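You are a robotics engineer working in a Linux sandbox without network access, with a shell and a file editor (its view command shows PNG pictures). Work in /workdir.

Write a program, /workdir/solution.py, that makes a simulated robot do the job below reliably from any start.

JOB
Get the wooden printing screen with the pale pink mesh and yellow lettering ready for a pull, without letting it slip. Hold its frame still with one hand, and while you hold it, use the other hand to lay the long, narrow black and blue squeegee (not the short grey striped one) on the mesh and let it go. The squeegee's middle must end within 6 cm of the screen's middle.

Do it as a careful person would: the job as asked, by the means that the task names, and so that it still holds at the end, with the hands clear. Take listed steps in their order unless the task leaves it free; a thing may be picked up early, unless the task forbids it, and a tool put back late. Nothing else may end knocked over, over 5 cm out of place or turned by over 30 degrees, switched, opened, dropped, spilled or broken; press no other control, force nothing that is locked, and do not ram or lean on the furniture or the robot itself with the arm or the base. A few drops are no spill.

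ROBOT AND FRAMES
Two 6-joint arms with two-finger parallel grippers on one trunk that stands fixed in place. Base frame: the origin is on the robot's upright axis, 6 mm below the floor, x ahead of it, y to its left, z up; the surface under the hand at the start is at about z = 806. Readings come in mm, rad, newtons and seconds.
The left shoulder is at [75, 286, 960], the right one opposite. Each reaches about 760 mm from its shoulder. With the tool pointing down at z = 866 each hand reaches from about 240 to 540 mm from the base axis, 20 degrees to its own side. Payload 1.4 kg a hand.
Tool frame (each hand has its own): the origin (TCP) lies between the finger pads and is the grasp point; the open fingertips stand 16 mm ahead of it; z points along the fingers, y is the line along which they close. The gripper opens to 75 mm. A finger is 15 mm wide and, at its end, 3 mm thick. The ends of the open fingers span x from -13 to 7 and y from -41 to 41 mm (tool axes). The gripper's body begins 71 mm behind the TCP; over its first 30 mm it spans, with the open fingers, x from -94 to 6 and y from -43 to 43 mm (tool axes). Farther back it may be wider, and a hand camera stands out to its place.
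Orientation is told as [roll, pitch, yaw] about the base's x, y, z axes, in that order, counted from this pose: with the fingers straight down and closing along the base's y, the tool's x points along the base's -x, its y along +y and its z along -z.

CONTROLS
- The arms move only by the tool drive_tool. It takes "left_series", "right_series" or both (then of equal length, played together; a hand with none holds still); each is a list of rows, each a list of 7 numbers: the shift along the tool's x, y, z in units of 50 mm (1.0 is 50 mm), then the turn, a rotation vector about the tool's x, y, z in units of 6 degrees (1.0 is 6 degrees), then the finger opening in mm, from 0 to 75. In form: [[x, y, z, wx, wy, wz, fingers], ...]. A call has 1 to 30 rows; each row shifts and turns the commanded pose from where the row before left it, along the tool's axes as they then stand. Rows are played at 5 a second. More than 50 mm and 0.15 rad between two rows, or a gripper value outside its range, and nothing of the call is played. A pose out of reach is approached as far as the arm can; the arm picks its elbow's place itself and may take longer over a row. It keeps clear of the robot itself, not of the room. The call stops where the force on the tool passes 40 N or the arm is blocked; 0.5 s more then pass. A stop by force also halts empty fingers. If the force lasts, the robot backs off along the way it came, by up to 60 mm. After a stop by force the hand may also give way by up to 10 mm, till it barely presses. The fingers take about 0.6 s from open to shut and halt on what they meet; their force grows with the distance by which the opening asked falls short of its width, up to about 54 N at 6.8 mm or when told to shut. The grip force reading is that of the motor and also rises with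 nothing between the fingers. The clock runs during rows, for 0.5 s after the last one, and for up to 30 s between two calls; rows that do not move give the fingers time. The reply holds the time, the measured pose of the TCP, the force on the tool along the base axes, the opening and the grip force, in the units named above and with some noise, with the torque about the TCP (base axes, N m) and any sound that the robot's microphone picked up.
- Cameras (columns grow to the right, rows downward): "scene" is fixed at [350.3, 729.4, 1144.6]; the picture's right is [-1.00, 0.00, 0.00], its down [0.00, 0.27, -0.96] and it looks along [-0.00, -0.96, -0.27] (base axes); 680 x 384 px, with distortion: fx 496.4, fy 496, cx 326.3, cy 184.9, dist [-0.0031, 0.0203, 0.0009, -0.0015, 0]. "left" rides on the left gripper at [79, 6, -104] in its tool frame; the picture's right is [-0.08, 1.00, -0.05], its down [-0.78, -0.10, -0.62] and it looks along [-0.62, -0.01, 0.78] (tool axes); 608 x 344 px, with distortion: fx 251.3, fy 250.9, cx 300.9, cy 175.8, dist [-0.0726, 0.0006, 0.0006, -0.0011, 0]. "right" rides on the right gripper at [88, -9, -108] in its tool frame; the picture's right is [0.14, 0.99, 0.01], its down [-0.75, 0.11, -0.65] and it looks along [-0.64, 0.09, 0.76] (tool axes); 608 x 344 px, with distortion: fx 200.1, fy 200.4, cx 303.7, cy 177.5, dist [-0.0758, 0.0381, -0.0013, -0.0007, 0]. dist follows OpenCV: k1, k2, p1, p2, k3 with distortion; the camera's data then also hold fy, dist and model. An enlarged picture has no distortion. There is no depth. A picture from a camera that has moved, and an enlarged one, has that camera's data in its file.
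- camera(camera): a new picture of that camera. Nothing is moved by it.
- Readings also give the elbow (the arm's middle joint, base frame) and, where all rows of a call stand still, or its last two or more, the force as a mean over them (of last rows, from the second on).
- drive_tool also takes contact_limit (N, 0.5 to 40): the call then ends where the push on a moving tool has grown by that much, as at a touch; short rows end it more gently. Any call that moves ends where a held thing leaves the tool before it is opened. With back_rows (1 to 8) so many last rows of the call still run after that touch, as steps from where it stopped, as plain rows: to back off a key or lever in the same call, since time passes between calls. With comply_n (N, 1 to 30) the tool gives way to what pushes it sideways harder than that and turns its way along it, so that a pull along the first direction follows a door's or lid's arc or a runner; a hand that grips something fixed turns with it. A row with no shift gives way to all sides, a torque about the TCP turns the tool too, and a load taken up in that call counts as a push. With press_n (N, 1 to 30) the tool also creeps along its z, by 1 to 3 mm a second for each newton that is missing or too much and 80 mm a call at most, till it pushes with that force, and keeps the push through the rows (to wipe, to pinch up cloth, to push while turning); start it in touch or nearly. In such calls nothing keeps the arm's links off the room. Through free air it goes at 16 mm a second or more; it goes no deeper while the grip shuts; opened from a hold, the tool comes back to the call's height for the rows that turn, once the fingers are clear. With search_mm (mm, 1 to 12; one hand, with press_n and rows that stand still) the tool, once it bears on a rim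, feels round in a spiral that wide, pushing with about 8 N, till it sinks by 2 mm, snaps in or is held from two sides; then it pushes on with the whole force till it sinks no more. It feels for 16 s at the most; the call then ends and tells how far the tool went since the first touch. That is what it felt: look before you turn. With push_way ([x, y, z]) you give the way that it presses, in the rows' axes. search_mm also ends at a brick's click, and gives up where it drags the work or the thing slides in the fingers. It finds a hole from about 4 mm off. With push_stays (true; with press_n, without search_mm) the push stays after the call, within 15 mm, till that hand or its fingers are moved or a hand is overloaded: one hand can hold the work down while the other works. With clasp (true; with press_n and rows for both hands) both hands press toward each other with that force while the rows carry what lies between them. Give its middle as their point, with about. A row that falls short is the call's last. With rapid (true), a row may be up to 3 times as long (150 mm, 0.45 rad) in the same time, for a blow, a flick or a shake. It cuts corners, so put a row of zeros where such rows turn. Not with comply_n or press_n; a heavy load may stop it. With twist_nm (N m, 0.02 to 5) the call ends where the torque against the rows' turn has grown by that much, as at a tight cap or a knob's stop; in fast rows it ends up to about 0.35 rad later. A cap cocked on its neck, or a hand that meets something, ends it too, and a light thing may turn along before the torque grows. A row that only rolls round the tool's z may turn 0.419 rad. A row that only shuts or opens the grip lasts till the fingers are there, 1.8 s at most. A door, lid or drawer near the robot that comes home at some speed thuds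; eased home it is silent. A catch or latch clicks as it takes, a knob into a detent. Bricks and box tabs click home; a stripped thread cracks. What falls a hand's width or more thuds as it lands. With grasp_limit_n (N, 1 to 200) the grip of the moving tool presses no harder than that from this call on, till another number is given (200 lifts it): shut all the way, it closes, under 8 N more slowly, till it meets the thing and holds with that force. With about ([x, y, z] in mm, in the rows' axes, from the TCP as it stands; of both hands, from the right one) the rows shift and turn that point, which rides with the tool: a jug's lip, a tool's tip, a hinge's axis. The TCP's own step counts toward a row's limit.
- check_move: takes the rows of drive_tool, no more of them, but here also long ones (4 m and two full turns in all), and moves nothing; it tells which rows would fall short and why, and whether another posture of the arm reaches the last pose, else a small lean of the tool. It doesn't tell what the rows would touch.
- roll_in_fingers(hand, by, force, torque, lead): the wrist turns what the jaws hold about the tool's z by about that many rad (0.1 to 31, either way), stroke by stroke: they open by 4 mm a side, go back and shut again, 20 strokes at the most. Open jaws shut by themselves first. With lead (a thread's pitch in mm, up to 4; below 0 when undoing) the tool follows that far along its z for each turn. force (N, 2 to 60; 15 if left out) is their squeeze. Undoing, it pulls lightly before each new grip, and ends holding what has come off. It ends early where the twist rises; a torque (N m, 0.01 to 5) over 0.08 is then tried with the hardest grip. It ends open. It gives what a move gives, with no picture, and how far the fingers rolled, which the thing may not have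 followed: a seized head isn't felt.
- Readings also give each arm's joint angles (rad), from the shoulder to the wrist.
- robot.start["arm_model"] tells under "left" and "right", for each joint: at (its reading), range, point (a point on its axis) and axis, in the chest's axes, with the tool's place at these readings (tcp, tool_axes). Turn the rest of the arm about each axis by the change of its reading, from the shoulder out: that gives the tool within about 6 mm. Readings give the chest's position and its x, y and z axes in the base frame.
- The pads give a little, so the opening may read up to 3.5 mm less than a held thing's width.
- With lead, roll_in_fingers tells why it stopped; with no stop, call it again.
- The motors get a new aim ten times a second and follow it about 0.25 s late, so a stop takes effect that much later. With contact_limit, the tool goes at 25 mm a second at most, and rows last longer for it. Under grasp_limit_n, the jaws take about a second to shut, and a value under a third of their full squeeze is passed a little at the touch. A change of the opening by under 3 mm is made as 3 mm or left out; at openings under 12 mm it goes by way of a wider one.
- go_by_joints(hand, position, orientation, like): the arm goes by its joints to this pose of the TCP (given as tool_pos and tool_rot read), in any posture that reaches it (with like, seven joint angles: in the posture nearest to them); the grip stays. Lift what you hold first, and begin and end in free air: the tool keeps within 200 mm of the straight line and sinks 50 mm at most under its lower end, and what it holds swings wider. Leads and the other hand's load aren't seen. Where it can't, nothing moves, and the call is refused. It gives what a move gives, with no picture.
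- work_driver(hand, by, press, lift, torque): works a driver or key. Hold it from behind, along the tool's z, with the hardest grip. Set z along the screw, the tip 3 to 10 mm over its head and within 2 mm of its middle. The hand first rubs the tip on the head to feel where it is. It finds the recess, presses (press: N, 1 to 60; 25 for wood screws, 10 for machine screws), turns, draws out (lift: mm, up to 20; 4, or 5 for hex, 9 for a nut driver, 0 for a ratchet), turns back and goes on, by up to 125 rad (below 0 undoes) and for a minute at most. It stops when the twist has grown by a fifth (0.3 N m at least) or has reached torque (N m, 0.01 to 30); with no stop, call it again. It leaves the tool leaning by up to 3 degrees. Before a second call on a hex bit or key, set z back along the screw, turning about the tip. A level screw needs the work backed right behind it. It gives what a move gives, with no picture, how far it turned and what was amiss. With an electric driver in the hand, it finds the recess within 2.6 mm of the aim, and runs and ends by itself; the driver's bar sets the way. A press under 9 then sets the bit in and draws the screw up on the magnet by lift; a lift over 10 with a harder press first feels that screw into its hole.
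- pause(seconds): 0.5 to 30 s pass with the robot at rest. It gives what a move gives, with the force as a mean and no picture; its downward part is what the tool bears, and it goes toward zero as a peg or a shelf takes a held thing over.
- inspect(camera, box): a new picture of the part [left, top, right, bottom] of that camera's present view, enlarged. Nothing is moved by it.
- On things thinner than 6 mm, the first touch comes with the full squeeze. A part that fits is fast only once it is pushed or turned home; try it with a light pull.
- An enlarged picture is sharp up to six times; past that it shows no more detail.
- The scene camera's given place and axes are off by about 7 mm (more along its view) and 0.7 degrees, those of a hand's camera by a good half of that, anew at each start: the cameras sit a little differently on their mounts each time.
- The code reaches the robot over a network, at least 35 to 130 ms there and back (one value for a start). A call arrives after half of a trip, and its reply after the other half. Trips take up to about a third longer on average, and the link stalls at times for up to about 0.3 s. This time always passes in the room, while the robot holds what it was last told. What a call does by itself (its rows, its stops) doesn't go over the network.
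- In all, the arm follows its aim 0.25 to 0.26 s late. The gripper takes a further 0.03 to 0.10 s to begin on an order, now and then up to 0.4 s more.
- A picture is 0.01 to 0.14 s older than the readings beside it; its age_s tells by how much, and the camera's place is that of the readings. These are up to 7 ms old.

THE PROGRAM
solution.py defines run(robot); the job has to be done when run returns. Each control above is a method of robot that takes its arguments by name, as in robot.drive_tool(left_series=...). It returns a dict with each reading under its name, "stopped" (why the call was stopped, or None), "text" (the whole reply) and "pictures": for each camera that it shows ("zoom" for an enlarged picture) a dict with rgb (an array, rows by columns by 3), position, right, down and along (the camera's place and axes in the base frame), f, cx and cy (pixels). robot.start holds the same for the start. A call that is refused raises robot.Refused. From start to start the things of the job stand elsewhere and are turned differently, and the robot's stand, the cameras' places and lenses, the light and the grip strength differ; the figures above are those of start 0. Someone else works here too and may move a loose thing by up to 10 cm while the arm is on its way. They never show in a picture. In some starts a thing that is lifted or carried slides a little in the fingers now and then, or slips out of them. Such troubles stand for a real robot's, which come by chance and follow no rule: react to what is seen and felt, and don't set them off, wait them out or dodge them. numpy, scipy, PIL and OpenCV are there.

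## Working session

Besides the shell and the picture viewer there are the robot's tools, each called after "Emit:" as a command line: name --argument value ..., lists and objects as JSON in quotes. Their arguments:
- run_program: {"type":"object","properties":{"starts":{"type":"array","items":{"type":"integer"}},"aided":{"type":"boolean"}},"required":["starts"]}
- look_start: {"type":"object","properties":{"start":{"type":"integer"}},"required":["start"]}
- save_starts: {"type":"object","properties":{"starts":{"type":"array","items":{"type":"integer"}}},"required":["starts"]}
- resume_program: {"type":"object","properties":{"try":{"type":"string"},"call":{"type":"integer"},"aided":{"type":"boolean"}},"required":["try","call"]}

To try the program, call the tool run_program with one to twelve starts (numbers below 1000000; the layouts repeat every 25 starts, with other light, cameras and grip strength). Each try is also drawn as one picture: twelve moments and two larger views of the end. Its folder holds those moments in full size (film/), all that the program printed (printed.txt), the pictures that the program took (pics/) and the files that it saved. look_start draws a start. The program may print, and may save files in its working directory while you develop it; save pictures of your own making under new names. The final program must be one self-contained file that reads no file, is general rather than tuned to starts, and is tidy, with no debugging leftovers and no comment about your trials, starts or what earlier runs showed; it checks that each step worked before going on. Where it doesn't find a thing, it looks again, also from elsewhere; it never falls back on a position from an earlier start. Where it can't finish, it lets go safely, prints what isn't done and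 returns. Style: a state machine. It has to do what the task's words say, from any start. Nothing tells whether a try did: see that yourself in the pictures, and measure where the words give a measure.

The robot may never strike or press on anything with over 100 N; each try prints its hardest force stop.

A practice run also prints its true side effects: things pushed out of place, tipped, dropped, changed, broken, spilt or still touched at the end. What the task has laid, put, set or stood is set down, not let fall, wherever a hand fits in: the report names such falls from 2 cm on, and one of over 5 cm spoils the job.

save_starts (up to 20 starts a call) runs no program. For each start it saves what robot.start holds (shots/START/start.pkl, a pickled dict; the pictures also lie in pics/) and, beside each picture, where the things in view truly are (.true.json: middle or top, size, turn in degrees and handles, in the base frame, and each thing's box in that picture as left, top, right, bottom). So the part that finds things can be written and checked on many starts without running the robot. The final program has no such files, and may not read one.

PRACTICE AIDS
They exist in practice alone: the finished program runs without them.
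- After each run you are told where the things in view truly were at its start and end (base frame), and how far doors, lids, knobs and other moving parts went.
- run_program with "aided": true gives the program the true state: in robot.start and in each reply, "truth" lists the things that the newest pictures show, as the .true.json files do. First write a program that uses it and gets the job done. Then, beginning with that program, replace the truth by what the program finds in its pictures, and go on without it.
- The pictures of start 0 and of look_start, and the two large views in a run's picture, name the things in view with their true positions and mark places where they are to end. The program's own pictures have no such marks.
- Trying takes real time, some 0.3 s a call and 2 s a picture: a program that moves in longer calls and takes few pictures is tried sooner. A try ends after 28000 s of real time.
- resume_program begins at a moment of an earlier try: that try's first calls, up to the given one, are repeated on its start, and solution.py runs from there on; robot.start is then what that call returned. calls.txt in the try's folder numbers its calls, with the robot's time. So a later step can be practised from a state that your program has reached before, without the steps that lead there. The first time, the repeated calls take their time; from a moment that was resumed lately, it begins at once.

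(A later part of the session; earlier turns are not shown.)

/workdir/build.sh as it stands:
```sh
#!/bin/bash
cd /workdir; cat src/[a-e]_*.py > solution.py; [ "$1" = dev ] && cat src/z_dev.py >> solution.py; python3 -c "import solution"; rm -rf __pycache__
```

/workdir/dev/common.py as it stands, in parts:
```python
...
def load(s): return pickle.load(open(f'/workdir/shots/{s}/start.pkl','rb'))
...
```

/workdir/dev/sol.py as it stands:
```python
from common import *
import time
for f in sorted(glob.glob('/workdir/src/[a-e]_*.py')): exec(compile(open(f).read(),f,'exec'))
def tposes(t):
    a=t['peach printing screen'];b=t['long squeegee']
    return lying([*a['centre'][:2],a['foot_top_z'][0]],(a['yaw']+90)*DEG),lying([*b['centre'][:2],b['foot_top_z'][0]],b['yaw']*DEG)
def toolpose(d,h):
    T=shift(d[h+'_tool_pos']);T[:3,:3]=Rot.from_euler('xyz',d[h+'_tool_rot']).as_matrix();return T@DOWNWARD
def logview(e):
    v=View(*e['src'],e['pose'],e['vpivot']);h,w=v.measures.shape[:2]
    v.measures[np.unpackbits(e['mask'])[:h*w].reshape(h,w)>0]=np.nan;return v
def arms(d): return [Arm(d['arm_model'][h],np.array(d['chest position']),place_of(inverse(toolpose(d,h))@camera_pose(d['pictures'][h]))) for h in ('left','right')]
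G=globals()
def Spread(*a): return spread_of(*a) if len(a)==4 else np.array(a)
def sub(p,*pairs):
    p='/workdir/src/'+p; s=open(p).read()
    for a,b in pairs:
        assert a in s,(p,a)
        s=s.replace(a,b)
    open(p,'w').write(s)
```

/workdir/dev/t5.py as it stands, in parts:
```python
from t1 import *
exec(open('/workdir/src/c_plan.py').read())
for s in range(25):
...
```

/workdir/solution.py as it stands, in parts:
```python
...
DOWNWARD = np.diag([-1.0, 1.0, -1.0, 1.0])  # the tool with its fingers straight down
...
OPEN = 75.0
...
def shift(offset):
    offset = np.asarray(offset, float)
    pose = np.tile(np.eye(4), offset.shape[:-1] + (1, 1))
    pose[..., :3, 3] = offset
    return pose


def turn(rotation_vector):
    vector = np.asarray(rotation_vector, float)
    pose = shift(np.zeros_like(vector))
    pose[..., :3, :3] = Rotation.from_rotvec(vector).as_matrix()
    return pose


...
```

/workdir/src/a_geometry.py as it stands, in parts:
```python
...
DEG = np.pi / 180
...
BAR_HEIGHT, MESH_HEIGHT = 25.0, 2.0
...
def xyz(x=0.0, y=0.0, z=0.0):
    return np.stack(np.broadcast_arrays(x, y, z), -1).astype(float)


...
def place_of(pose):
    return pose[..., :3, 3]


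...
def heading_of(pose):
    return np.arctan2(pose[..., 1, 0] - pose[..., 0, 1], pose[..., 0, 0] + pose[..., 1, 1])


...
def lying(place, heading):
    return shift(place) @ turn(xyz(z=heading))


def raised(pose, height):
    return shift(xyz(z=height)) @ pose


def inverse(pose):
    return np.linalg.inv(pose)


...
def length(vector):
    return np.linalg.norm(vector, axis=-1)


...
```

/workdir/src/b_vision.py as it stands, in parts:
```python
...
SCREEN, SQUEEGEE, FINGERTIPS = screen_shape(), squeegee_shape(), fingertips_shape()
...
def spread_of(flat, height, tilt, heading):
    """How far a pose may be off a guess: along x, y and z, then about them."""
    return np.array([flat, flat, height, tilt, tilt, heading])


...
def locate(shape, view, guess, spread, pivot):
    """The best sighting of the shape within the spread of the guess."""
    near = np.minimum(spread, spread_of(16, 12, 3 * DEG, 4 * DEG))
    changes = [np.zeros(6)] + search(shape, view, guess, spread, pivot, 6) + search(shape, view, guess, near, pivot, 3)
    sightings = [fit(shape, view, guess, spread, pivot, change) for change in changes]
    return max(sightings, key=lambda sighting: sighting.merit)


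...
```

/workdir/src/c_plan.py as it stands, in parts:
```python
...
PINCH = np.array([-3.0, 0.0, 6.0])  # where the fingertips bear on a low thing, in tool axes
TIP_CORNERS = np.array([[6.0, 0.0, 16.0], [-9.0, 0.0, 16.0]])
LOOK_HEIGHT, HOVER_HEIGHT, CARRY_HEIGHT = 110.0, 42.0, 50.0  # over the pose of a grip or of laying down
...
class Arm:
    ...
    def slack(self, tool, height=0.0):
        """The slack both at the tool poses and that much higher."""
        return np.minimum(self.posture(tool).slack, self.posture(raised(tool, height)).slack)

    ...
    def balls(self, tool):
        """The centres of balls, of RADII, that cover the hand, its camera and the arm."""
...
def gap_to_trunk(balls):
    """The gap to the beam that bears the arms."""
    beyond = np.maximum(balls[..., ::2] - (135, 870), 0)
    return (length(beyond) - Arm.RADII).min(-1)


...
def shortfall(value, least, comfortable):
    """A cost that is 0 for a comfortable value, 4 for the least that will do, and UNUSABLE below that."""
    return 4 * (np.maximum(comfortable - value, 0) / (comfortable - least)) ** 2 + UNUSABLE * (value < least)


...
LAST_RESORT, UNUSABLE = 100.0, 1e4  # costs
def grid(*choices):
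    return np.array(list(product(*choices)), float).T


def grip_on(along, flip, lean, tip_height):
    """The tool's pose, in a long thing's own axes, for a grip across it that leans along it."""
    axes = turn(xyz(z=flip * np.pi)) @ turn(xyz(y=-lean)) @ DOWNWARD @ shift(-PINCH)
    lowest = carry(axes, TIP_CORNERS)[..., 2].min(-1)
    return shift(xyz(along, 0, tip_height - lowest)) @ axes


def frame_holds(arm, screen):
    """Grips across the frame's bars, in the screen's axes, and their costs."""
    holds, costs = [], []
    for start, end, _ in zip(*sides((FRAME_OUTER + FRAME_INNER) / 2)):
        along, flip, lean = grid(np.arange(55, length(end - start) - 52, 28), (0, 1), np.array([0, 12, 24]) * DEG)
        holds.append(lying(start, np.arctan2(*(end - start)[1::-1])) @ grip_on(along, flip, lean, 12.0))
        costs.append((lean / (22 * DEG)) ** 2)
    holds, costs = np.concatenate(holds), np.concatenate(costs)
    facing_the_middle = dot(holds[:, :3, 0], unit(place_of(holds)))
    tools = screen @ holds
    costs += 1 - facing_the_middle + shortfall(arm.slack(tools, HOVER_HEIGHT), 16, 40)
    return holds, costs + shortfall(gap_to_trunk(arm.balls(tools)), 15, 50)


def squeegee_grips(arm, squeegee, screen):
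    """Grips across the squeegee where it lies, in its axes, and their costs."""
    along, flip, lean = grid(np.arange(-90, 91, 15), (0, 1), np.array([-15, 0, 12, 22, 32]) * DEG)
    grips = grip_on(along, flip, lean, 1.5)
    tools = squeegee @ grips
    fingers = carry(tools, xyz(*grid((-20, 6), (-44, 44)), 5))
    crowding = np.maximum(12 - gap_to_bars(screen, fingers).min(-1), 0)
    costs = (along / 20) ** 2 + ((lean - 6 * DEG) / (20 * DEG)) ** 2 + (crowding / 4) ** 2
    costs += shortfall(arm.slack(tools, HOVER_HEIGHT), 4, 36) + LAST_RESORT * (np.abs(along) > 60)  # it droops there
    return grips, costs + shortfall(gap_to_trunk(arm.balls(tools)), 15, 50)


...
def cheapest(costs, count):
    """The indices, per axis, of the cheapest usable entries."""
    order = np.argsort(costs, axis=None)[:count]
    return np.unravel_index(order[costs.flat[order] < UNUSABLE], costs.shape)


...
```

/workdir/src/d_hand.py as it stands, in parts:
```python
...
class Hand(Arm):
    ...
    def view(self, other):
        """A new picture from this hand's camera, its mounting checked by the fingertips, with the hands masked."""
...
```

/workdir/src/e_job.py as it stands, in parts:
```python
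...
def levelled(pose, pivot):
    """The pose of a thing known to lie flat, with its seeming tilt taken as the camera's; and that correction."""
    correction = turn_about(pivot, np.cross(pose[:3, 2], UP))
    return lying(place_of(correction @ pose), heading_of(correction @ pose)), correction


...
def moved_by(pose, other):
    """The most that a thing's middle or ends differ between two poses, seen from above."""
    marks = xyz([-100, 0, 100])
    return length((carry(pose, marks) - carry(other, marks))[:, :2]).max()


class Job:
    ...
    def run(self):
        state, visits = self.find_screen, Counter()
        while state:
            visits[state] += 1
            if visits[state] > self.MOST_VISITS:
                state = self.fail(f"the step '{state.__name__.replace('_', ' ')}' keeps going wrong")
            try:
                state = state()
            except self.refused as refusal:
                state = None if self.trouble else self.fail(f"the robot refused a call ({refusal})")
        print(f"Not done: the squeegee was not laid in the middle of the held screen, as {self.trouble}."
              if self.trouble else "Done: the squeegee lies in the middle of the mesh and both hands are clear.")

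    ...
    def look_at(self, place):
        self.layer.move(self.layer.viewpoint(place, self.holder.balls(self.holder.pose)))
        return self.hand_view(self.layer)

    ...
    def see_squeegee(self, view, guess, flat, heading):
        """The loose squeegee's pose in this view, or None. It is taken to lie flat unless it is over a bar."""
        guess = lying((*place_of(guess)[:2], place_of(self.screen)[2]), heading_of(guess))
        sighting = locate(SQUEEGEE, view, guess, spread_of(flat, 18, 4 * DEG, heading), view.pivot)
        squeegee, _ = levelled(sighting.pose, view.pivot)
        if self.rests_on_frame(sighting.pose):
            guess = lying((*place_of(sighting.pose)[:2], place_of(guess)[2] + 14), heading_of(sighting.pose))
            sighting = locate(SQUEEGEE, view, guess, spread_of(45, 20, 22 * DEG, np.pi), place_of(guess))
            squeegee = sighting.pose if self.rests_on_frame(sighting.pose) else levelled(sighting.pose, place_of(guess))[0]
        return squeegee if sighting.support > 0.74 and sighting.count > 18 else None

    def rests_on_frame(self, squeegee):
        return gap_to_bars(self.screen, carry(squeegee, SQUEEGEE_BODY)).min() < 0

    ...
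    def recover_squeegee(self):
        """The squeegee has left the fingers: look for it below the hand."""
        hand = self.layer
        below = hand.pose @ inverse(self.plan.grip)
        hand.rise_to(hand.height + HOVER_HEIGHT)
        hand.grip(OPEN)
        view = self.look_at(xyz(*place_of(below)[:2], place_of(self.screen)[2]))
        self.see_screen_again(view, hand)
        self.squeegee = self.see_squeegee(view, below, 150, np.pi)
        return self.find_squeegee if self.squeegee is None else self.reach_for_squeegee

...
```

```bash
cd /workdir/dev && export OMP_NUM_THREADS=1 && cat > ed.py <<'E'
from sol import *
sub('e_job.py',
("""        guess = lying((*place_of(guess)[:2], place_of(self.screen)[2]), heading_of(guess))
        sighting = locate(SQUEEGEE, view, guess, spread_of(flat, 18, 4 * DEG, heading), view.pivot)
        squeegee, _ = levelled(sighting.pose, view.pivot)
        if self.rests_on_frame(sighting.pose):
            guess = lying((*place_of(sighting.pose)[:2], place_of(guess)[2] + 14), heading_of(sighting.pose))
            sighting = locate(SQUEEGEE, view, guess, spread_of(45, 20, 22 * DEG, np.pi), place_of(guess))
            squeegee = sighting.pose if self.rests_on_frame(sighting.pose) else levelled(sighting.pose, place_of(guess))[0]
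        return squeegee if sighting.support > 0.74 and sighting.count > 18 else None
""","""        pivot = view.pivot
        sighting = locate(SQUEEGEE, view, self.on_table(guess), spread_of(flat, 18, 4 * DEG, heading), pivot)
        if self.rests_on_frame(sighting.pose):
            if moved_by(sighting.pose, guess) > 40:
                guess = raised(self.on_table(sighting.pose), BAR_HEIGHT / 2)
            pivot = place_of(guess)
            sighting = locate(SQUEEGEE, view, guess, spread_of(45, 22, 22 * DEG, np.pi), pivot)
        if sighting.support < 0.74 or sighting.count < 18:
            return None
        return sighting.pose if self.rests_on_frame(sighting.pose) else levelled(sighting.pose, pivot)[0]

    def on_table(self, pose):
        return lying((*place_of(pose)[:2], place_of(self.screen)[2]), heading_of(pose))
"""),
("        below = hand.pose @ inverse(self.plan.grip)\n","        below = self.on_table(hand.pose @ inverse(self.plan.grip))\n"),
("self.look_at(xyz(*place_of(below)[:2], place_of(self.screen)[2]))","self.look_at(place_of(below))"),
("if visits[state] > self.MOST_VISITS:","if visits[state] > self.MOST_VISITS and not self.trouble:"))
E
python3 ed.py; cat > moved.py <<'E'
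from sol import *
import pickle
for r in sorted(glob.glob('../runs/0*_*')):
    try: L=pickle.load(open(r+'/log.pkl','rb'))
    except Exception: continue
    P=[]
    for e in L:
        if e.get('state') in('lift','bring_over_mesh'): break
        if e['name']=='Q' and e['res'][1]>0.85: P.append(e['res'][0])
    if len(P)>1 and length((place_of(P[-1])-place_of(P[0]))[:2])>30:
        a,b=place_of(P[0])[:2],place_of(P[-1])[:2]
        print(r[8:],a.round(),b.round(),(b-a).round(),'h',round(heading_of(P[0])/DEG),round(heading_of(P[-1])/DEG),'sh',length(a-(75,286)).round(),length(b-(75,286)).round(),'base',length(a).round(),length(b).round())
E
python3 moved.py
```

```text
005_start0 [456.  99.] [ 380. -119.] [ -76. -218.] h 144 154 sh 425.0 507.0 base 467.0 399.0
005_start17 [479. 238.] [ 469. -199.] [ -10. -437.] h -2 -63 sh 407.0 625.0 base 535.0 510.0
005_start3 [536. 203.] [477. 145.] [-59. -57.] h 91 52 sh 468.0 426.0 base 573.0 499.0
008_start105 [387. 145.] [424.  98.] [ 37. -47.] h 34 30 sh 343.0 397.0 base 414.0 435.0
008_start106 [495. 213.] [503. 281.] [ 8. 68.] h -51 -53 sh 427.0 428.0 base 539.0 576.0
008_start110 [480. 194.] [477. 299.] [ -2. 105.] h 43 42 sh 415.0 402.0 base 517.0 563.0
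008_start111 [489.  94.] [530. 165.] [41. 71.] h -179 -179 sh 456.0 471.0 base 498.0 556.0
008_start112 [488. 186.] [462. 116.] [-26. -69.] h -175 -176 sh 425.0 423.0 base 522.0 477.0
008_start113 [387.  42.] [402. 111.] [15. 69.] h -13 -14 sh 396.0 371.0 base 389.0 417.0
009_start114 [373. 123.] [388. 201.] [15. 78.] h 179 -179 sh 339.0 325.0 base 393.0 437.0
009_start119 [422. 120.] [477. 127.] [55.  7.] h -82 -83 sh 384.0 432.0 base 438.0 494.0
010_start216 [534. 208.] [472. 258.] [-62.  51.] h -112 -113 sh 466.0 398.0 base 573.0 538.0
011_start306 [495. 214.] [451. 121.] [-44. -93.] h -50 -56 sh 426.0 410.0 base 539.0 467.0
011_start307 [371. 337.] [408. 389.] [37. 53.] h -76 -77 sh 301.0 349.0 base 501.0 564.0
012_start317 [483. 238.] [537. 165.] [ 54. -73.] h -2 -5 sh 411.0 478.0 base 539.0 562.0
012_start321 [451. 182.] [468. 284.] [ 17. 102.] h 23 24 sh 390.0 393.0 base 486.0 547.0
012_start322 [559. 193.] [545. 282.] [-14.  89.] h -42 -40 sh 493.0 470.0 base 591.0 613.0
015_start344 [424. 118.] [494. 124.] [70.  6.] h -82 -83 sh 387.0 450.0 base 440.0 510.0
016_start409 [353. 430.] [363. 359.] [ 10. -72.] h -177 -177 sh 313.0 297.0 base 556.0 510.0
016_start412 [488. 186.] [472. 114.] [-15. -73.] h -174 -173 sh 424.0 433.0 base 522.0 486.0
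016_start413 [384.  42.] [387. 108.] [ 2. 66.] h -13 -16 sh 394.0 359.0 base 387.0 401.0
016_start416 [522. 179.] [470. 149.] [-52. -30.] h -112 -112 sh 460.0 418.0 base 552.0 493.0
016_start418 [422. 134.] [394. 195.] [-27.  61.] h 30 25 sh 378.0 332.0 base 443.0 440.0
017_start411 [490.  95.] [496. 171.] [ 6. 76.] h -179 -178 sh 457.0 437.0 base 499.0 525.0
017_start416 [523. 179.] [530. 221.] [ 6. 41.] h -112 -112 sh 461.0 459.0 base 553.0 574.0
017_start423 [441. 198.] [477. 274.] [36. 75.] h 94 93 sh 376.0 402.0 base 484.0 550.0
```

```bash
cd /workdir/dev && export OMP_NUM_THREADS=1 && cat > t2.py <<'E'
from sol import *
import pickle
d=pickle.load(open('../shots/3/start.pkl','rb')); l,r=arms(d)
scr=lying((450,-250,800),0)
for sk in (0,3.5,-3):
  l.skew=xyz(y=sk*DEG)
  out=[]
  for h in (0,30,45,60,75,90):
    best=best60=0
    for R in range(400,700,4):
        q=lying((75+R,286,800),h*DEG); g,c=squeegee_grips(l,q,scr)
        if c.min()<UNUSABLE: best=R
        if c.min()<LAST_RESORT: best60=R
    out.append((h,best60,best))
  print(sk,out)
E
python3 t2.py
```

```text
0 [(0, 648, 680), (30, 620, 644), (45, 588, 604), (60, 552, 556), (75, 508, 508), (90, 492, 496)]
3.5 [(0, 664, 692), (30, 636, 660), (45, 604, 620), (60, 568, 572), (75, 524, 524), (90, 508, 508)]
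-3 [(0, 636, 664), (30, 608, 632), (45, 576, 592), (60, 540, 544), (75, 496, 496), (90, 480, 484)]
```

```bash
cd /workdir/dev && export OMP_NUM_THREADS=1 && cat > ed.py <<'E'
from sol import *
sub('c_plan.py',
("TIP_CORNERS = np.array([[6.0, 0.0, 16.0], [-9.0, 0.0, 16.0]])","TIP_CORNERS = np.array(list(product((6.0, -9.0), (OPEN / 2, -OPEN / 2), (16.0,))))"),
("""def grip_on(along, flip, lean, tip_height):
    \"\"\"The tool's pose, in a long thing's own axes, for a grip across it that leans along it.\"\"\"
    axes = turn(xyz(z=flip * np.pi)) @ turn(xyz(y=-lean)) @ DOWNWARD @ shift(-PINCH)
""","""def grip_on(along, flip, lean, roll, tip_height):
    \"\"\"The tool's pose, in a long thing's own axes, for a grip across it that leans along it and rolls about it.\"\"\"
    axes = turn(xyz(roll)) @ turn(xyz(z=flip * np.pi)) @ turn(xyz(y=-lean)) @ DOWNWARD @ shift(-PINCH)
"""),
("grip_on(along, flip, lean, 12.0)","grip_on(along, flip, lean, 0, 12.0)"),
("""    along, flip, lean = grid(np.arange(-90, 91, 15), (0, 1), np.array([-15, 0, 12, 22, 32]) * DEG)
    grips = grip_on(along, flip, lean, 1.5)
""","""    leans, rolls = np.array([-15, 0, 12, 22, 32]) * DEG, np.arange(-10, 11, 5) * DEG
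    along, flip, lean, roll = grid(np.arange(-90, 91, 15), (0, 1), leans, rolls)
    grips = grip_on(along, flip, lean, roll, 1.5)
"""),
("""    costs += shortfall(arm.slack(tools, HOVER_HEIGHT), 4, 36) + LAST_RESORT * (np.abs(along) > 60)  # it droops there
    return grips, costs + shortfall(gap_to_trunk(arm.balls(tools)), 15, 50)
""","""    costs += (roll / (6 * DEG)) ** 2 + LAST_RESORT * ((np.abs(along) > 60) | (roll != 0))  # these hold it less well
    costs += shortfall(arm.slack(tools, HOVER_HEIGHT), 4, 36) + shortfall(gap_to_trunk(arm.balls(tools)), 15, 50)
    best = cheapest(costs, 200)
    return grips[best], costs[best]
"""))
E
python3 ed.py; python3 t2.py; cd ..; cat > src/z_roll.py <<'E'


# ---- development: allow only rolled grips
_sg = squeegee_grips
def squeegee_grips(arm, squeegee, screen):
    global cheapest
    c0 = cheapest; cheapest = lambda c, n: c0(c, 2000)
    g, c = _sg(arm, squeegee, screen); cheapest = c0
    roll = np.abs(np.arcsin(g[:, 2, 1])) / DEG
    ok = roll > 9; k = np.argsort(c[ok])[:150]
    print('  forced roll', np.arcsin(g[ok][k[0], 2, 1] * np.sign(g[ok][k[0], 1, 1])) / DEG)
    return g[ok][k], c[ok][k]
E
./build.sh dev && cat src/z_roll.py >> solution.py && echo built
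```

```text
builtTraceback (most recent call last):
  File "/workdir/dev/t2.py", line 12, in <module>
    if c.min()<UNUSABLE: best=R
       ~~~~~^^
    return umr_minimum(a, axis, None, out, keepdims, initial, where)
ValueError: zero-size array to reduction operation minimum which has no identity
```

Emit:
run_program --starts '[453,466,469,473,474,452]' --aided true

```text
start 453: the program ran to its end; ended at 112 s after 57 calls; force stops 0; side effects: none; picture: runs/018_start453/film.png
truly, at the start (base frame, mm): peach printing screen middle [490.0, -189.0, 811.0], turned 116.0 degrees; long squeegee middle [511.0, 193.0, 810.0], turned 92.0 degrees
truly, at the end (base frame, mm): peach printing screen middle [490.0, -189.0, 811.0], turned 116.0 degrees; long squeegee middle [466.0, -166.0, 812.0], turned 17.0 degrees; inky rag middle [734.0, -422.0, 806.0], its own corners [[760.0, -401.0, 799.0], [828.0, -463.0, 799.0], [772.0, -468.0, 800.0], [686.0, -340.0, 800.0]], 55% lying open
15 states; The squeegee's middle is 22 mm from the screen's. Done: the squeegee lies in the middle of the mesh and both hands are clear.

start 466: the program ran to its end; ended at 117 s after 63 calls; force stops 0; side effects: none; picture: runs/018_start466/film.png
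truly, at the start (base frame, mm): peach printing screen middle [530.0, -191.0, 811.0], turned -118.0 degrees; long squeegee middle [528.0, 223.0, 810.0], turned -108.0 degrees
truly, at the end (base frame, mm): peach printing screen middle [531.0, -191.0, 811.0], turned -118.0 degrees; long squeegee middle [536.0, -202.0, 812.0], turned 142.0 degrees; inky rag middle [771.0, -450.0, 805.0], its own corners [[797.0, -429.0, 799.0], [865.0, -491.0, 799.0], [809.0, -496.0, 800.0], [723.0, -367.0, 801.0]], 55% lying open
14 states; The squeegee's middle is 18 mm from the screen's. Done: the squeegee lies in the middle of the mesh and both hands are clear.

start 469: the program ran to its end; ended at 95 s after 49 calls; force stops 0; side effects: none; picture: runs/018_start469/film.png
truly, at the start (base frame, mm): peach printing screen middle [556.0, -143.0, 813.0], turned 92.0 degrees; long squeegee middle [416.0, 120.0, 811.0], turned -83.0 degrees
truly, at the end (base frame, mm): peach printing screen middle [560.0, -153.0, 813.0], turned 89.0 degrees; long squeegee middle [548.0, -106.0, 814.0], turned -7.0 degrees; cotton test cloth middle [501.0, 574.0, 801.0], its own corners [[360.0, 686.0, 801.0], [368.0, 465.0, 801.0], [628.0, 473.0, 803.0], [619.0, 693.0, 805.0]], 100% lying open; inky rag middle [789.0, -502.0, 807.0], its own corners [[813.0, -480.0, 801.0], [886.0, -536.0, 801.0], [830.0, -545.0, 802.0], [735.0, -424.0, 802.0]], 55% lying open
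13 states; The squeegee's middle is 39 mm from the screen's. Done: the squeegee lies in the middle of the mesh and both hands are clear.

start 473: the program ran to its end; ended at 97 s after 51 calls; force stops 0; side effects: none; picture: runs/018_start473/film.png
truly, at the start (base frame, mm): peach printing screen middle [459.0, -183.0, 812.0], turned -172.0 degrees; long squeegee middle [434.0, 196.0, 810.0], turned 95.0 degrees
truly, at the end (base frame, mm): peach printing screen middle [459.0, -183.0, 812.0], turned -172.0 degrees; long squeegee middle [451.0, -170.0, 813.0], turned 107.0 degrees; inky rag middle [777.0, -436.0, 806.0], its own corners [[800.0, -413.0, 800.0], [875.0, -467.0, 800.0], [820.0, -477.0, 801.0], [720.0, -360.0, 801.0]], 55% lying open
13 states; The squeegee's middle is 16 mm from the screen's. Done: the squeegee lies in the middle of the mesh and both hands are clear.

start 474: the program ran to its end; ended at 108 s after 57 calls; force stops 0; side effects: none; picture: runs/018_start474/film.png
truly, at the start (base frame, mm): peach printing screen middle [392.0, -136.0, 803.0], turned 95.0 degrees; long squeegee middle [477.0, 161.0, 802.0], turned 84.0 degrees
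truly, at the end (base frame, mm): peach printing screen middle [392.0, -137.0, 803.0], turned 95.0 degrees; long squeegee middle [392.0, -122.0, 804.0], turned 14.0 degrees; sponge middle [662.0, 278.0, 801.0]; sponge middle [683.0, 271.0, 821.0]; inky rag middle [649.0, -378.0, 797.0], its own corners [[672.0, -355.0, 791.0], [745.0, -411.0, 791.0], [690.0, -420.0, 792.0], [593.0, -300.0, 792.0]], 55% lying open
13 states; The squeegee's middle is 7 mm from the screen's. Done: the squeegee lies in the middle of the mesh and both hands are clear.

start 452: the program ran to its end; ended at 101 s after 53 calls; force stops 0; side effects: none; picture: runs/018_start452/film.png
truly, at the start (base frame, mm): peach printing screen middle [384.0, -58.0, 807.0], turned 40.0 degrees; long squeegee middle [334.0, 354.0, 805.0], turned -81.0 degrees; inky rag middle [614.0, -426.0, 801.0], its own corners [[639.0, -404.0, 795.0], [708.0, -465.0, 795.0], [653.0, -471.0, 796.0], [563.0, -345.0, 796.0]], 55% lying open; sponge middle [669.0, 228.0, 804.0]; sponge middle [688.0, 220.0, 825.0]; cotton test cloth middle [382.0, 665.0, 795.0], its own corners [[247.0, 783.0, 795.0], [244.0, 563.0, 795.0], [504.0, 556.0, 797.0], [507.0, 776.0, 799.0]], 100% lying open; steel ruler middle [728.0, 330.0, 795.0], turned -173.0 degrees
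truly, at the end (base frame, mm): peach printing screen middle [384.0, -57.0, 807.0], turned 40.0 degrees; long squeegee middle [378.0, -50.0, 808.0], turned -41.0 degrees; inky rag middle [614.0, -426.0, 801.0], its own corners [[639.0, -404.0, 795.0], [708.0, -465.0, 795.0], [653.0, -471.0, 796.0], [563.0, -345.0, 796.0]], 55% lying open; sponge middle [669.0, 228.0, 804.0]; ink spatula middle [801.0, -411.0, 896.0], turned 18.0 degrees; sponge middle [688.0, 220.0, 825.0]; ink tub middle [825.0, -423.0, 845.0], turned -90.0 degrees; inky plastic bag middle [824.0, -423.0, 828.0]
13 states; The squeegee's middle is 9 mm from the screen's. Done: the squeegee lies in the middle of the mesh and both hands are clear.
```

```bash
cd /workdir && cat runs/018_start469/reads.txt | sed 's/\.0,/,/g; s/, /,/g' | awk 'NR>=7' | cut -c1-150 | head -16; for r in runs/018_*; do echo $r; grep -E "forced|grip l \(0|inhand" $r/trace.txt | cut -c1-100 | tail -4;  grep -A4 "^lift" $r/trace.txt | grep "TRUE long" | tail -1; grep -B3 "^let_sq" $r/trace.txt | grep TRUE; done; for r in runs/*_start{119,319,419,444,344,469}; do echo $r $(grep "PLAN" $r/trace.txt | head -1 | cut -c1-30) $(grep "grip r (0" $r/trace.txt); done
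```

```text
10 pause 23.2 R [441.8,-267.6,869.9] [-0.012,0.019,0.049] F[0.6,0.3,2.1] w74.9 g0.1 L [331.2,219.7,999.7] w74.9 S [556,-143,813.0] 92.0 *
12 drive 27.5 R [442,-267.4,826.5] [-0.01,0.017,0.044] F[1.1,-0.7,1.1] w74.9 g0.1 L [331.2,219.7,999.7] w74.9 S [556,-143,813.0] 92.0 *
13 pause 28.5 R [442,-267.4,826.5] [-0.01,0.017,0.044] F[-0.8,-0.6,2.1] w74.9 g0.1 L [331.2,219.7,999.7] w74.9 S [556,-143,813.0] 92.0 *
15 drive 35.0 R [441.3,-267.9,823.5] [-0.014,0.023,0.044] F[-1.3,-0.4,0.7] w25.9 g11.2 L [331.2,219.7,999.7] w74.9 S [556,-143,813.0] 92.0 *
16 drive 36.4 R [441.3,-267.8,823.5] [-0.014,0.024,0.044] F[-2.3,-0.6,0.0] w25.9 g29.1 L [331.2,219.7,999.7] w74.9 S [556,-143,813.0] 92.0 *
17 drive 41.1 R [441.3,-267.8,823.5] [-0.012,0.024,0.045] F[-0.9,-0.6,0.2] w25.9 g28.8 L [420.9,158.7,934.9] w74.9 S [556,-143,813.0] 92.0 *
18 pause 42.2 R [441.3,-267.8,823.5] [-0.012,0.024,0.045] F[-2.2,-1,0.5] w25.9 g29.5 L [421.2,158.8,934.6] w74.9 S [556,-143,813.0] 92.0 *
20 drive 46.4 R [441.3,-267.8,823.5] [-0.012,0.024,0.045] F[-2,-0.6,-0.4] w25.9 g29.1 L [413.6,151.6,867.3] w74.9 S [556,-143,813.0] 92.0 *
21 pause 47.5 R [441.3,-267.8,823.5] [-0.012,0.024,0.045] F[-2.1,0.1,0.2] w25.9 g29.2 L [413.6,151.5,867.4] w74.9 S [556,-143,813.0] 92.0 *
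23 drive 51.0 R [441.3,-267.8,823.5] [-0.012,0.024,0.045] F[-1.7,-0.4,0.7] w25.9 g28.9 L [409.7,145.8,863.9] w74.9 S [556,-143,813.0] 92.0 *
24 drive 52.0 R [441.3,-267.8,823.5] [-0.012,0.024,0.045] F[-1.8,-0.5,0.4] w25.9 g29.0 L [412,145.7,856.6] w74.9 S [556,-143,813.0] 92.0 *
25 drive 53.6 R [441.3,-267.7,823.5] [-0.012,0.024,0.045] F[-2.8,-0.9,0.6] w25.9 g28.8 L [408.4,147.3,831.9] w74.9 S [556,-143,813.0] 92.0 *
26 pause 54.7 R [441.3,-267.7,823.5] [-0.012,0.024,0.045] F[-1.9,-0.1,0.6] w25.9 g29.2 L [408.4,147.2,831.9] w74.9 S [556,-143,813.0] 92.0 *
28 drive 57.8 R [441.3,-267.7,823.5] [-0.012,0.024,0.045] F[-2.3,-0.4,-0.6] w25.9 g28.9 L [408.5,147.3,824.3] w74.9 S [556,-143,813.0] 92.0 *
29 drive 59.4 R [441.3,-267.6,823.5] [-0.012,0.024,0.045] F[-2.2,0,0.4] w25.9 g29.9 L [411.9,146.9,824.6] w52.2 S [556,-143,813.0] 92.0 *
30 drive 60.7 R [441.3,-267.6,823.5] [-0.012,0.024,0.045] F[-1.6,-2,2.0] w25.9 g29.1 L [401.6,151.5,847.8] w51.5 S [556,-143,813.0] 92.0 *
runs/018_start452
  forced roll -9.999999999999998
  grip l (0,) 53.0 52.8 [-3.3, 0.5, 5.0] z 815.5 1.6s
  inhand pinch [ 2.3  0.  19.5] -> [ 1.7  1.8 21.4] rot [-0.   1.6 -0.2]
  inhand pinch [ 1.7  1.8 21.4] -> [ 2.2  1.8 20.6] rot [ 0.  -0.3 -0. ]
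  TRUE long  [333.0, 354.0, 854.0] -81.0 1 [843.0, 866.0]
  TRUE long  [378.0, -50.0, 808.0] -41.0 1 [796.0, 819.0]
runs/018_start453
  grip l (0,) 53.2 57.5 [0.2, -2.4, 3.9] z 821.8 1.7s
  inhand pinch [-14.    0.   19.1] -> [-13.8   0.7  18.3] rot [ 0.  -0.9 -0.4]
  inhand pinch [-13.8   0.7  18.3] -> [-13.8   0.7  18. ] rot [ 0.   1.1 -0. ]
  inhand pinch [-13.8   0.7  18. ] -> [-13.8   0.5  17.6] rot [ 0.   0.2 -0.2]
  TRUE long  [510.0, 192.0, 857.0] 92.0 0 [845.0, 868.0]
  TRUE long  [465.0, -163.0, 817.0] 17.0 11 [800.0, 834.0]
runs/018_start466
  grip l (0,) 52.8 51.6 [-0.2, -0.7, 4.9] z 822.0 1.6s
  inhand pinch [59.3  0.  21.1] -> [59.3  0.  21.1] rot [0. 0. 0.]
  inhand pinch [59.3  0.  21.1] -> [60.2 -0.3 20.4] rot [ 0.1 -9.3 -0.9]
  inhand pinch [60.2 -0.3 20.4] -> [61.2 -0.6 20.4] rot [ 0.1 -1.3 -0.7]
  TRUE long  [529.0, 222.0, 843.0] -113.0 17 [799.0, 887.0]
  TRUE long  [536.0, -201.0, 816.0] 142.0 8 [801.0, 830.0]
runs/018_start469
  forced roll -9.999999999999998
  grip l (0,) 52.2 59.8 [1.0, 1.1, 7.6] z 824.6 1.6s
  inhand pinch [-26.3   0.   21.1] -> [-28.2   1.9  24.4] rot [-0.  -0.6  0.3]
  inhand pinch [-28.2   1.9  24.4] -> [-28.    1.9  24.3] rot [ 0.   0.1 -0.1]
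  TRUE long  [413.0, 122.0, 857.0] -83.0 9 [840.0, 874.0]
  TRUE long  [548.0, -103.0, 815.0] -7.0 14 [797.0, 832.0]
runs/018_start473
  forced roll 9.999999999999998
  grip l (0,) 52.8 56.1 [-3.1, 0.3, 3.4] z 819.4 1.6s
  inhand pinch [14.3  0.  21.1] -> [11.1  1.1 23.7] rot [-0.1 -0.6 -0.1]
  inhand pinch [11.1  1.1 23.7] -> [11.2  1.1 24. ] rot [-0.1 -0.   0. ]
  TRUE long  [431.0, 198.0, 858.0] 95.0 1 [846.0, 870.0]
  TRUE long  [449.0, -170.0, 816.0] 107.0 8 [798.0, 834.0]
runs/018_start474
  forced roll -10.0
  grip l (0,) 53.0 54.2 [0.8, -1.2, 5.3] z 813.2 1.6s
  inhand pinch [-7.6  0.  19.5] -> [-6.3  1.2 18.8] rot [-0.   2.4  0.4]
  inhand pinch [-6.3  1.2 18.8] -> [-3.3  1.5 19.6] rot [-0.   0.1 -0.1]
  TRUE long  [475.0, 162.0, 848.0] 84.0 0 [836.0, 859.0]
  TRUE long  [391.0, -120.0, 807.0] 14.0 7 [792.0, 823.0]
runs/009_start119 PLAN hold [ 39. 122.] h2| gr grip r (0,) 26.0 19.1 [-0.7, -0.3, 0.5] z 822.3 5.7s
runs/012_start319 PLAN hold [ 38. 122.] h2| gr grip r (0,) 26.0 11.8 [-5.4, -0.3, -0.2] z 822.2 4.7s
runs/016_start419 PLAN hold [ 38. 122.] h3| gr grip r (0,) 25.9 18.2 [3.1, 0.6, 1.4] z 818.8 6.8s grip r (0,) 25.9 29.7 [2.6, 0.1, 2.4] z 818.8 1.4s
runs/017_start444 PLAN hold [ 38. 122.] h2| gr grip r (0,) 26.1 12.1 [-4.0, -0.7, 0.7] z 819.1 4.7s grip r (0,) 25.8 29.6 [-3.6, -0.8, 0.6] z 819.1 1.4s
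runs/012_start344 PLAN hold [ 38. 122.] h2| gr grip r (0,) 25.9 17.6 [-0.8, -1.3, 0.4] z 823.0 7.6s
runs/013_start344 PLAN hold [ 38. 122.] h2| gr grip r (0,) 25.9 18.1 [0.6, -1.4, 0.0] z 821.2 7.1s
runs/014_start344 PLAN hold [ 38. 122.] h2| gr grip r (0,) 25.9 18.4 [-2.2, -0.6, -0.4] z 822.5 7.5s
runs/015_start344 PLAN hold [ 38. 122.] h2| gr grip r (0,) 25.9 18.3 [-3.4, -1.1, -0.3] z 824.1 7.5s grip r (0,) 25.9 36.6 [-1.7, -0.9, -0.1] z 824.4 1.4s
runs/018_start469 PLAN hold [121. 122.] h3| gr grip r (0,) 25.9 11.2 [-1.3, -0.4, 0.7] z 823.5 6.5s grip r (0,) 25.9 29.1 [-2.3, -0.6, 0.0] z 823.5 1.4s
```

```bash
cd /workdir && ls runs/018_start469/pics | grep png | tr '\n' ' '; python3 - <<'E'
from PIL import Image
import glob
f=sorted(glob.glob('/workdir/runs/018_start469/pics/*right.png'))[1:4]+sorted(glob.glob('/workdir/runs/018_start469/pics/*left.png'))[-1:]
S=Image.new('RGB',(1824,1032))
for i,p in enumerate(f): S.paste(Image.open(p).convert('RGB').resize((912,516),Image.LANCZOS),(i%2*912,i//2*516))
S.save('/workdir/dev/o.jpg',quality=88)
E
```

```text
000_left.png 000_right.png 000_scene.png 002_scene.png 006_left.png 010_right.png 014_right.png 018_right.png 025_left.png 029_left.png 035_left.png 043_left.png 047_left.png 058_left.png 
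```

View /workdir/dev/o.jpg

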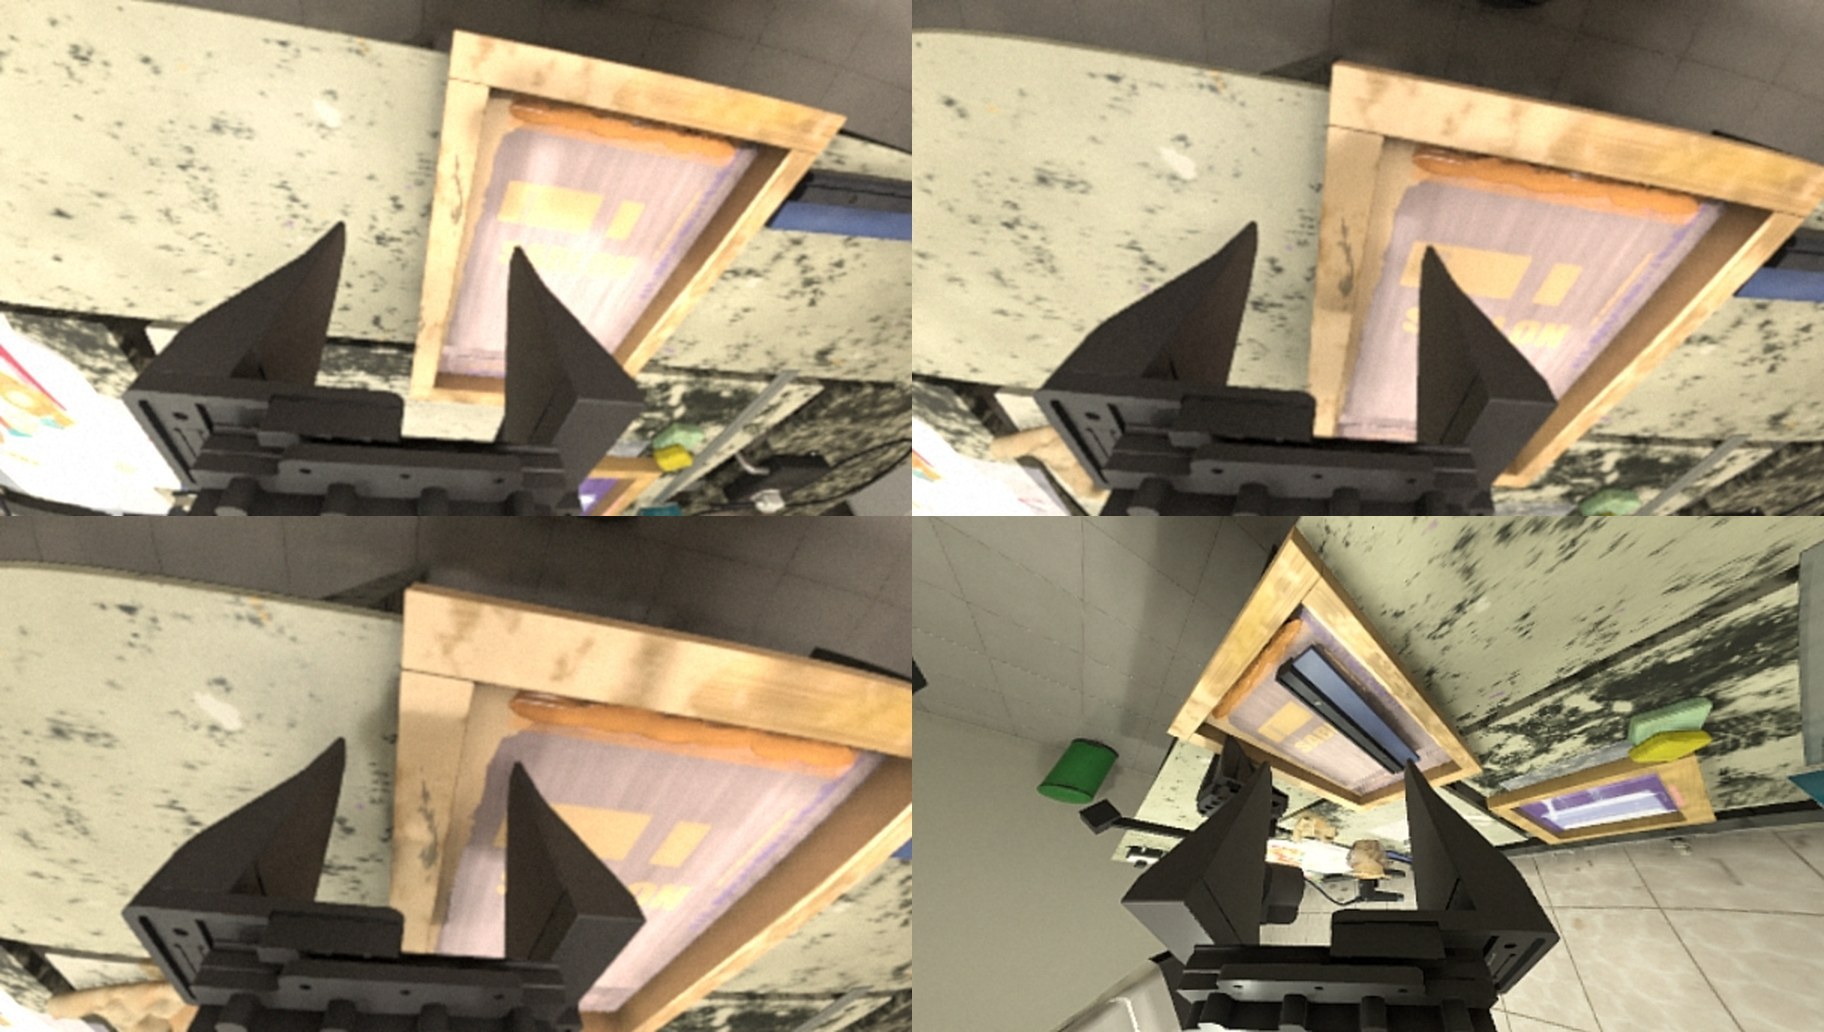

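```bash
cd /workdir && cat runs/018_start469/reads.txt | sed 's/\.0,/,/g; s/, /,/g' | tail -17 | cut -c1-150; sed -n '/^lift/,$p' runs/018_start469/trace.txt | grep -E "^[a-z]|TRUE|touch" | cut -c1-100; python3 - <<'E'
import json,glob
for f in sorted(glob.glob('/workdir/shots/19/pics/*.true.json')):
    for t in json.load(open(f)) if isinstance(json.load(open(f)),list) else json.load(open(f)).get('things',[]):
        print(f[-20:], t['name'], t.get('centre'), t.get('size'), t.get('yaw'), t.get('foot_top_z'))
E
```

```text
30 drive 60.7 R [441.3,-267.6,823.5] [-0.012,0.024,0.045] F[-1.6,-2,2.0] w25.9 g29.1 L [401.6,151.5,847.8] w51.5 S [556,-143,813.0] 92.0 *
31 drive 61.9 R [441.3,-267.6,823.5] [-0.012,0.024,0.045] F[-2.1,-2.1,0.6] w25.9 g29.4 L [411.5,150.4,874.5] w51.5 S [556,-143,813.0] 92.0 *
32 pause 63.0 R [441.3,-267.6,823.5] [-0.012,0.024,0.045] F[-1.8,-0.9,0.2] w25.9 g29.4 L [411.5,150.4,874.4] w51.5 S [556,-143,813.0] 92.0 *
34 drive 69.1 R [441.3,-267.6,823.5] [-0.01,0.024,0.045] F[-2.3,-0.2,0.8] w25.9 g28.9 L [510.9,-91.9,891.9] w51.5 S [556,-143,813.0] 92.0 *
35 pause 70.2 R [441.3,-267.6,823.5] [-0.01,0.024,0.045] F[-2.5,-1.7,1.2] w25.9 g28.7 L [511,-92.4,891.8] w51.5 S [556,-143,813.0] 92.0 *
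37 drive 73.7 R [440.8,-270.9,823.6] [-0.014,0.026,0.004] F[0.6,-1.8,0.4] w25.9 g29.0 L [512.8,-103,877.3] w51.5 S [560,-153,814.0] 89.0 *
38 drive 74.9 R [441,-270.8,823.5] [-0.014,0.026,0.004] F[0.5,-0.9,1.0] w25.9 g29.2 L [513.8,-104.3,855.1] w51.5 S [560,-153,814.0] 89.0 *
39 drive 75.8 R [441,-270.7,823.5] [-0.014,0.026,0.004] F[-0.5,-1.7,-0.1] w25.9 g29.2 L [511.7,-103.2,852.1] w51.5 S [560,-153,814.0] 89.0 *
40 drive 78.3 R [441,-270.7,823.5] [-0.014,0.024,0.003] F[0.2,-2.1,-0.5] w25.9 g29.3 L [514.3,-106.2,838.4] w51.5 S [560,-153,814.0] 89.0 *
41 drive 79.9 R [441.1,-270.7,823.5] [-0.014,0.024,0.003] F[-0.5,-2.2,0.6] w25.9 g29.1 L [519.8,-110.6,842.8] w74.6 S [560,-153,814.0] 89.0 *
42 drive 81.3 R [441.1,-270.7,823.5] [-0.014,0.024,0.003] F[-0.1,-2,0.6] w25.9 g29.5 L [521,-110.4,877.0] w74.6 S [560,-153,814.0] 89.0 *
43 drive 83.9 R [441.1,-270.7,823.5] [-0.014,0.024,0.003] F[-0.4,-1.2,-0.2] w25.9 g29.2 L [432.9,-37.8,977.9] w74.6 S [560,-153,814.0] 89.0 *
44 pause 85.0 R [441.1,-270.7,823.5] [-0.014,0.024,0.003] F[-0.3,-1.3,0.0] w25.9 g28.9 L [433,-37.8,977.8] w74.6 S [560,-153,814.0] 89.0 *
46 drive 90.1 R [441.2,-270.6,823.4] [-0.014,0.024,0.005] F[-0.4,-3,0.8] w25.9 g29.5 L [332.6,219.8,1005.0] w74.6 S [560,-153,814.0] 89.0 *
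47 drive 91.8 R [440.9,-267.8,823.4] [-0.012,0.024,0.036] F[-2,-0.5,0.8] w74.9 g0.0 L [332.7,220.2,1004.9] w74.6 S [560,-153,813.0] 89.0 *
48 drive 94.4 R [440.8,-268.1,940.0] [-0.014,0.049,0.042] F[-0.2,-1.1,-2.5] w74.9 g0.2 L [332.7,220.2,1004.9] w74.6 S [560,-153,813.0] 89.0 *
49 drive 95.2 R [441.5,-267.7,949.7] [-0.012,0.024,0.04] F[-0.2,-0.5,-2.5] w74.9 g0.1 L [332.7,220.2,1004.9] w74.6 S [560,-153,813.0] 89.0 *
lift #29 t59 w 52.2 25.9
  TRUE long  [404.0, 124.0, 831.0] -83.0 11 [811.0, 851.0]
  TRUE long  [413.0, 122.0, 857.0] -83.0 9 [840.0, 874.0]
bring_over_mesh #31 t62 w 51.5 25.9
  TRUE long  [544.0, -90.0, 867.0] -8.0 12 [847.0, 888.0]
bring_over_mesh #34 t69 w 51.5 25.9
lay_down #36 t70 w 51.5 25.9
  TRUE peach [560.0, -153.0, 814.0] 89.0 0 [800.0, 827.0]
  TRUE long  [546.0, -100.0, 853.0] -7.0 13 [834.0, 872.0]
  TRUE long  [547.0, -102.0, 830.0] -7.0 13 [812.0, 848.0]
  TRUE long  [545.0, -100.0, 826.0] -7.0 13 [807.0, 845.0]
  TRUE long  [548.0, -103.0, 815.0] -7.0 14 [797.0, 832.0]
  touch [  2.6  -3.  -13.7] [-4.2, 5.1, -1.0]
let_squeegee_go #40 t78 w 51.5 25.9
  TRUE long  [548.0, -106.0, 814.0] -7.0 0 [803.0, 825.0]
check_result #42 t81 w 74.6 25.9
let_frame_go #45 t85 w 74.6 25.9
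  TRUE peach [560.0, -153.0, 813.0] 89.0 0 [800.0, 825.0]
s/000_left.true.json peach printing screen [556.0, -143.0, 813.0] [271.0, 375.0, 25.0] 92.0 [800.0, 825.0]
s/000_left.true.json long squeegee [416.0, 120.0, 811.0] [235.0, 52.0, 22.0] -83.0 [800.0, 822.0]
/000_right.true.json peach printing screen [556.0, -143.0, 813.0] [271.0, 375.0, 25.0] 92.0 [800.0, 825.0]
/000_right.true.json long squeegee [416.0, 120.0, 811.0] [235.0, 52.0, 22.0] -83.0 [800.0, 822.0]
/000_scene.true.json peach printing screen [556.0, -143.0, 813.0] [271.0, 375.0, 25.0] 92.0 [800.0, 825.0]
/000_scene.true.json long squeegee [416.0, 120.0, 811.0] [235.0, 52.0, 22.0] -83.0 [800.0, 822.0]
```

```bash
cd /workdir/dev && export OMP_NUM_THREADS=1 && cat > ed.py <<'E'
from sol import *
sub('c_plan.py',("grip_on(along, flip, lean, 0, 12.0)","grip_on(along, flip, lean, -3 * DEG, 12.0)"))
E
python3 ed.py; cd ..; ./build.sh dev && echo built
```

```text
built
```

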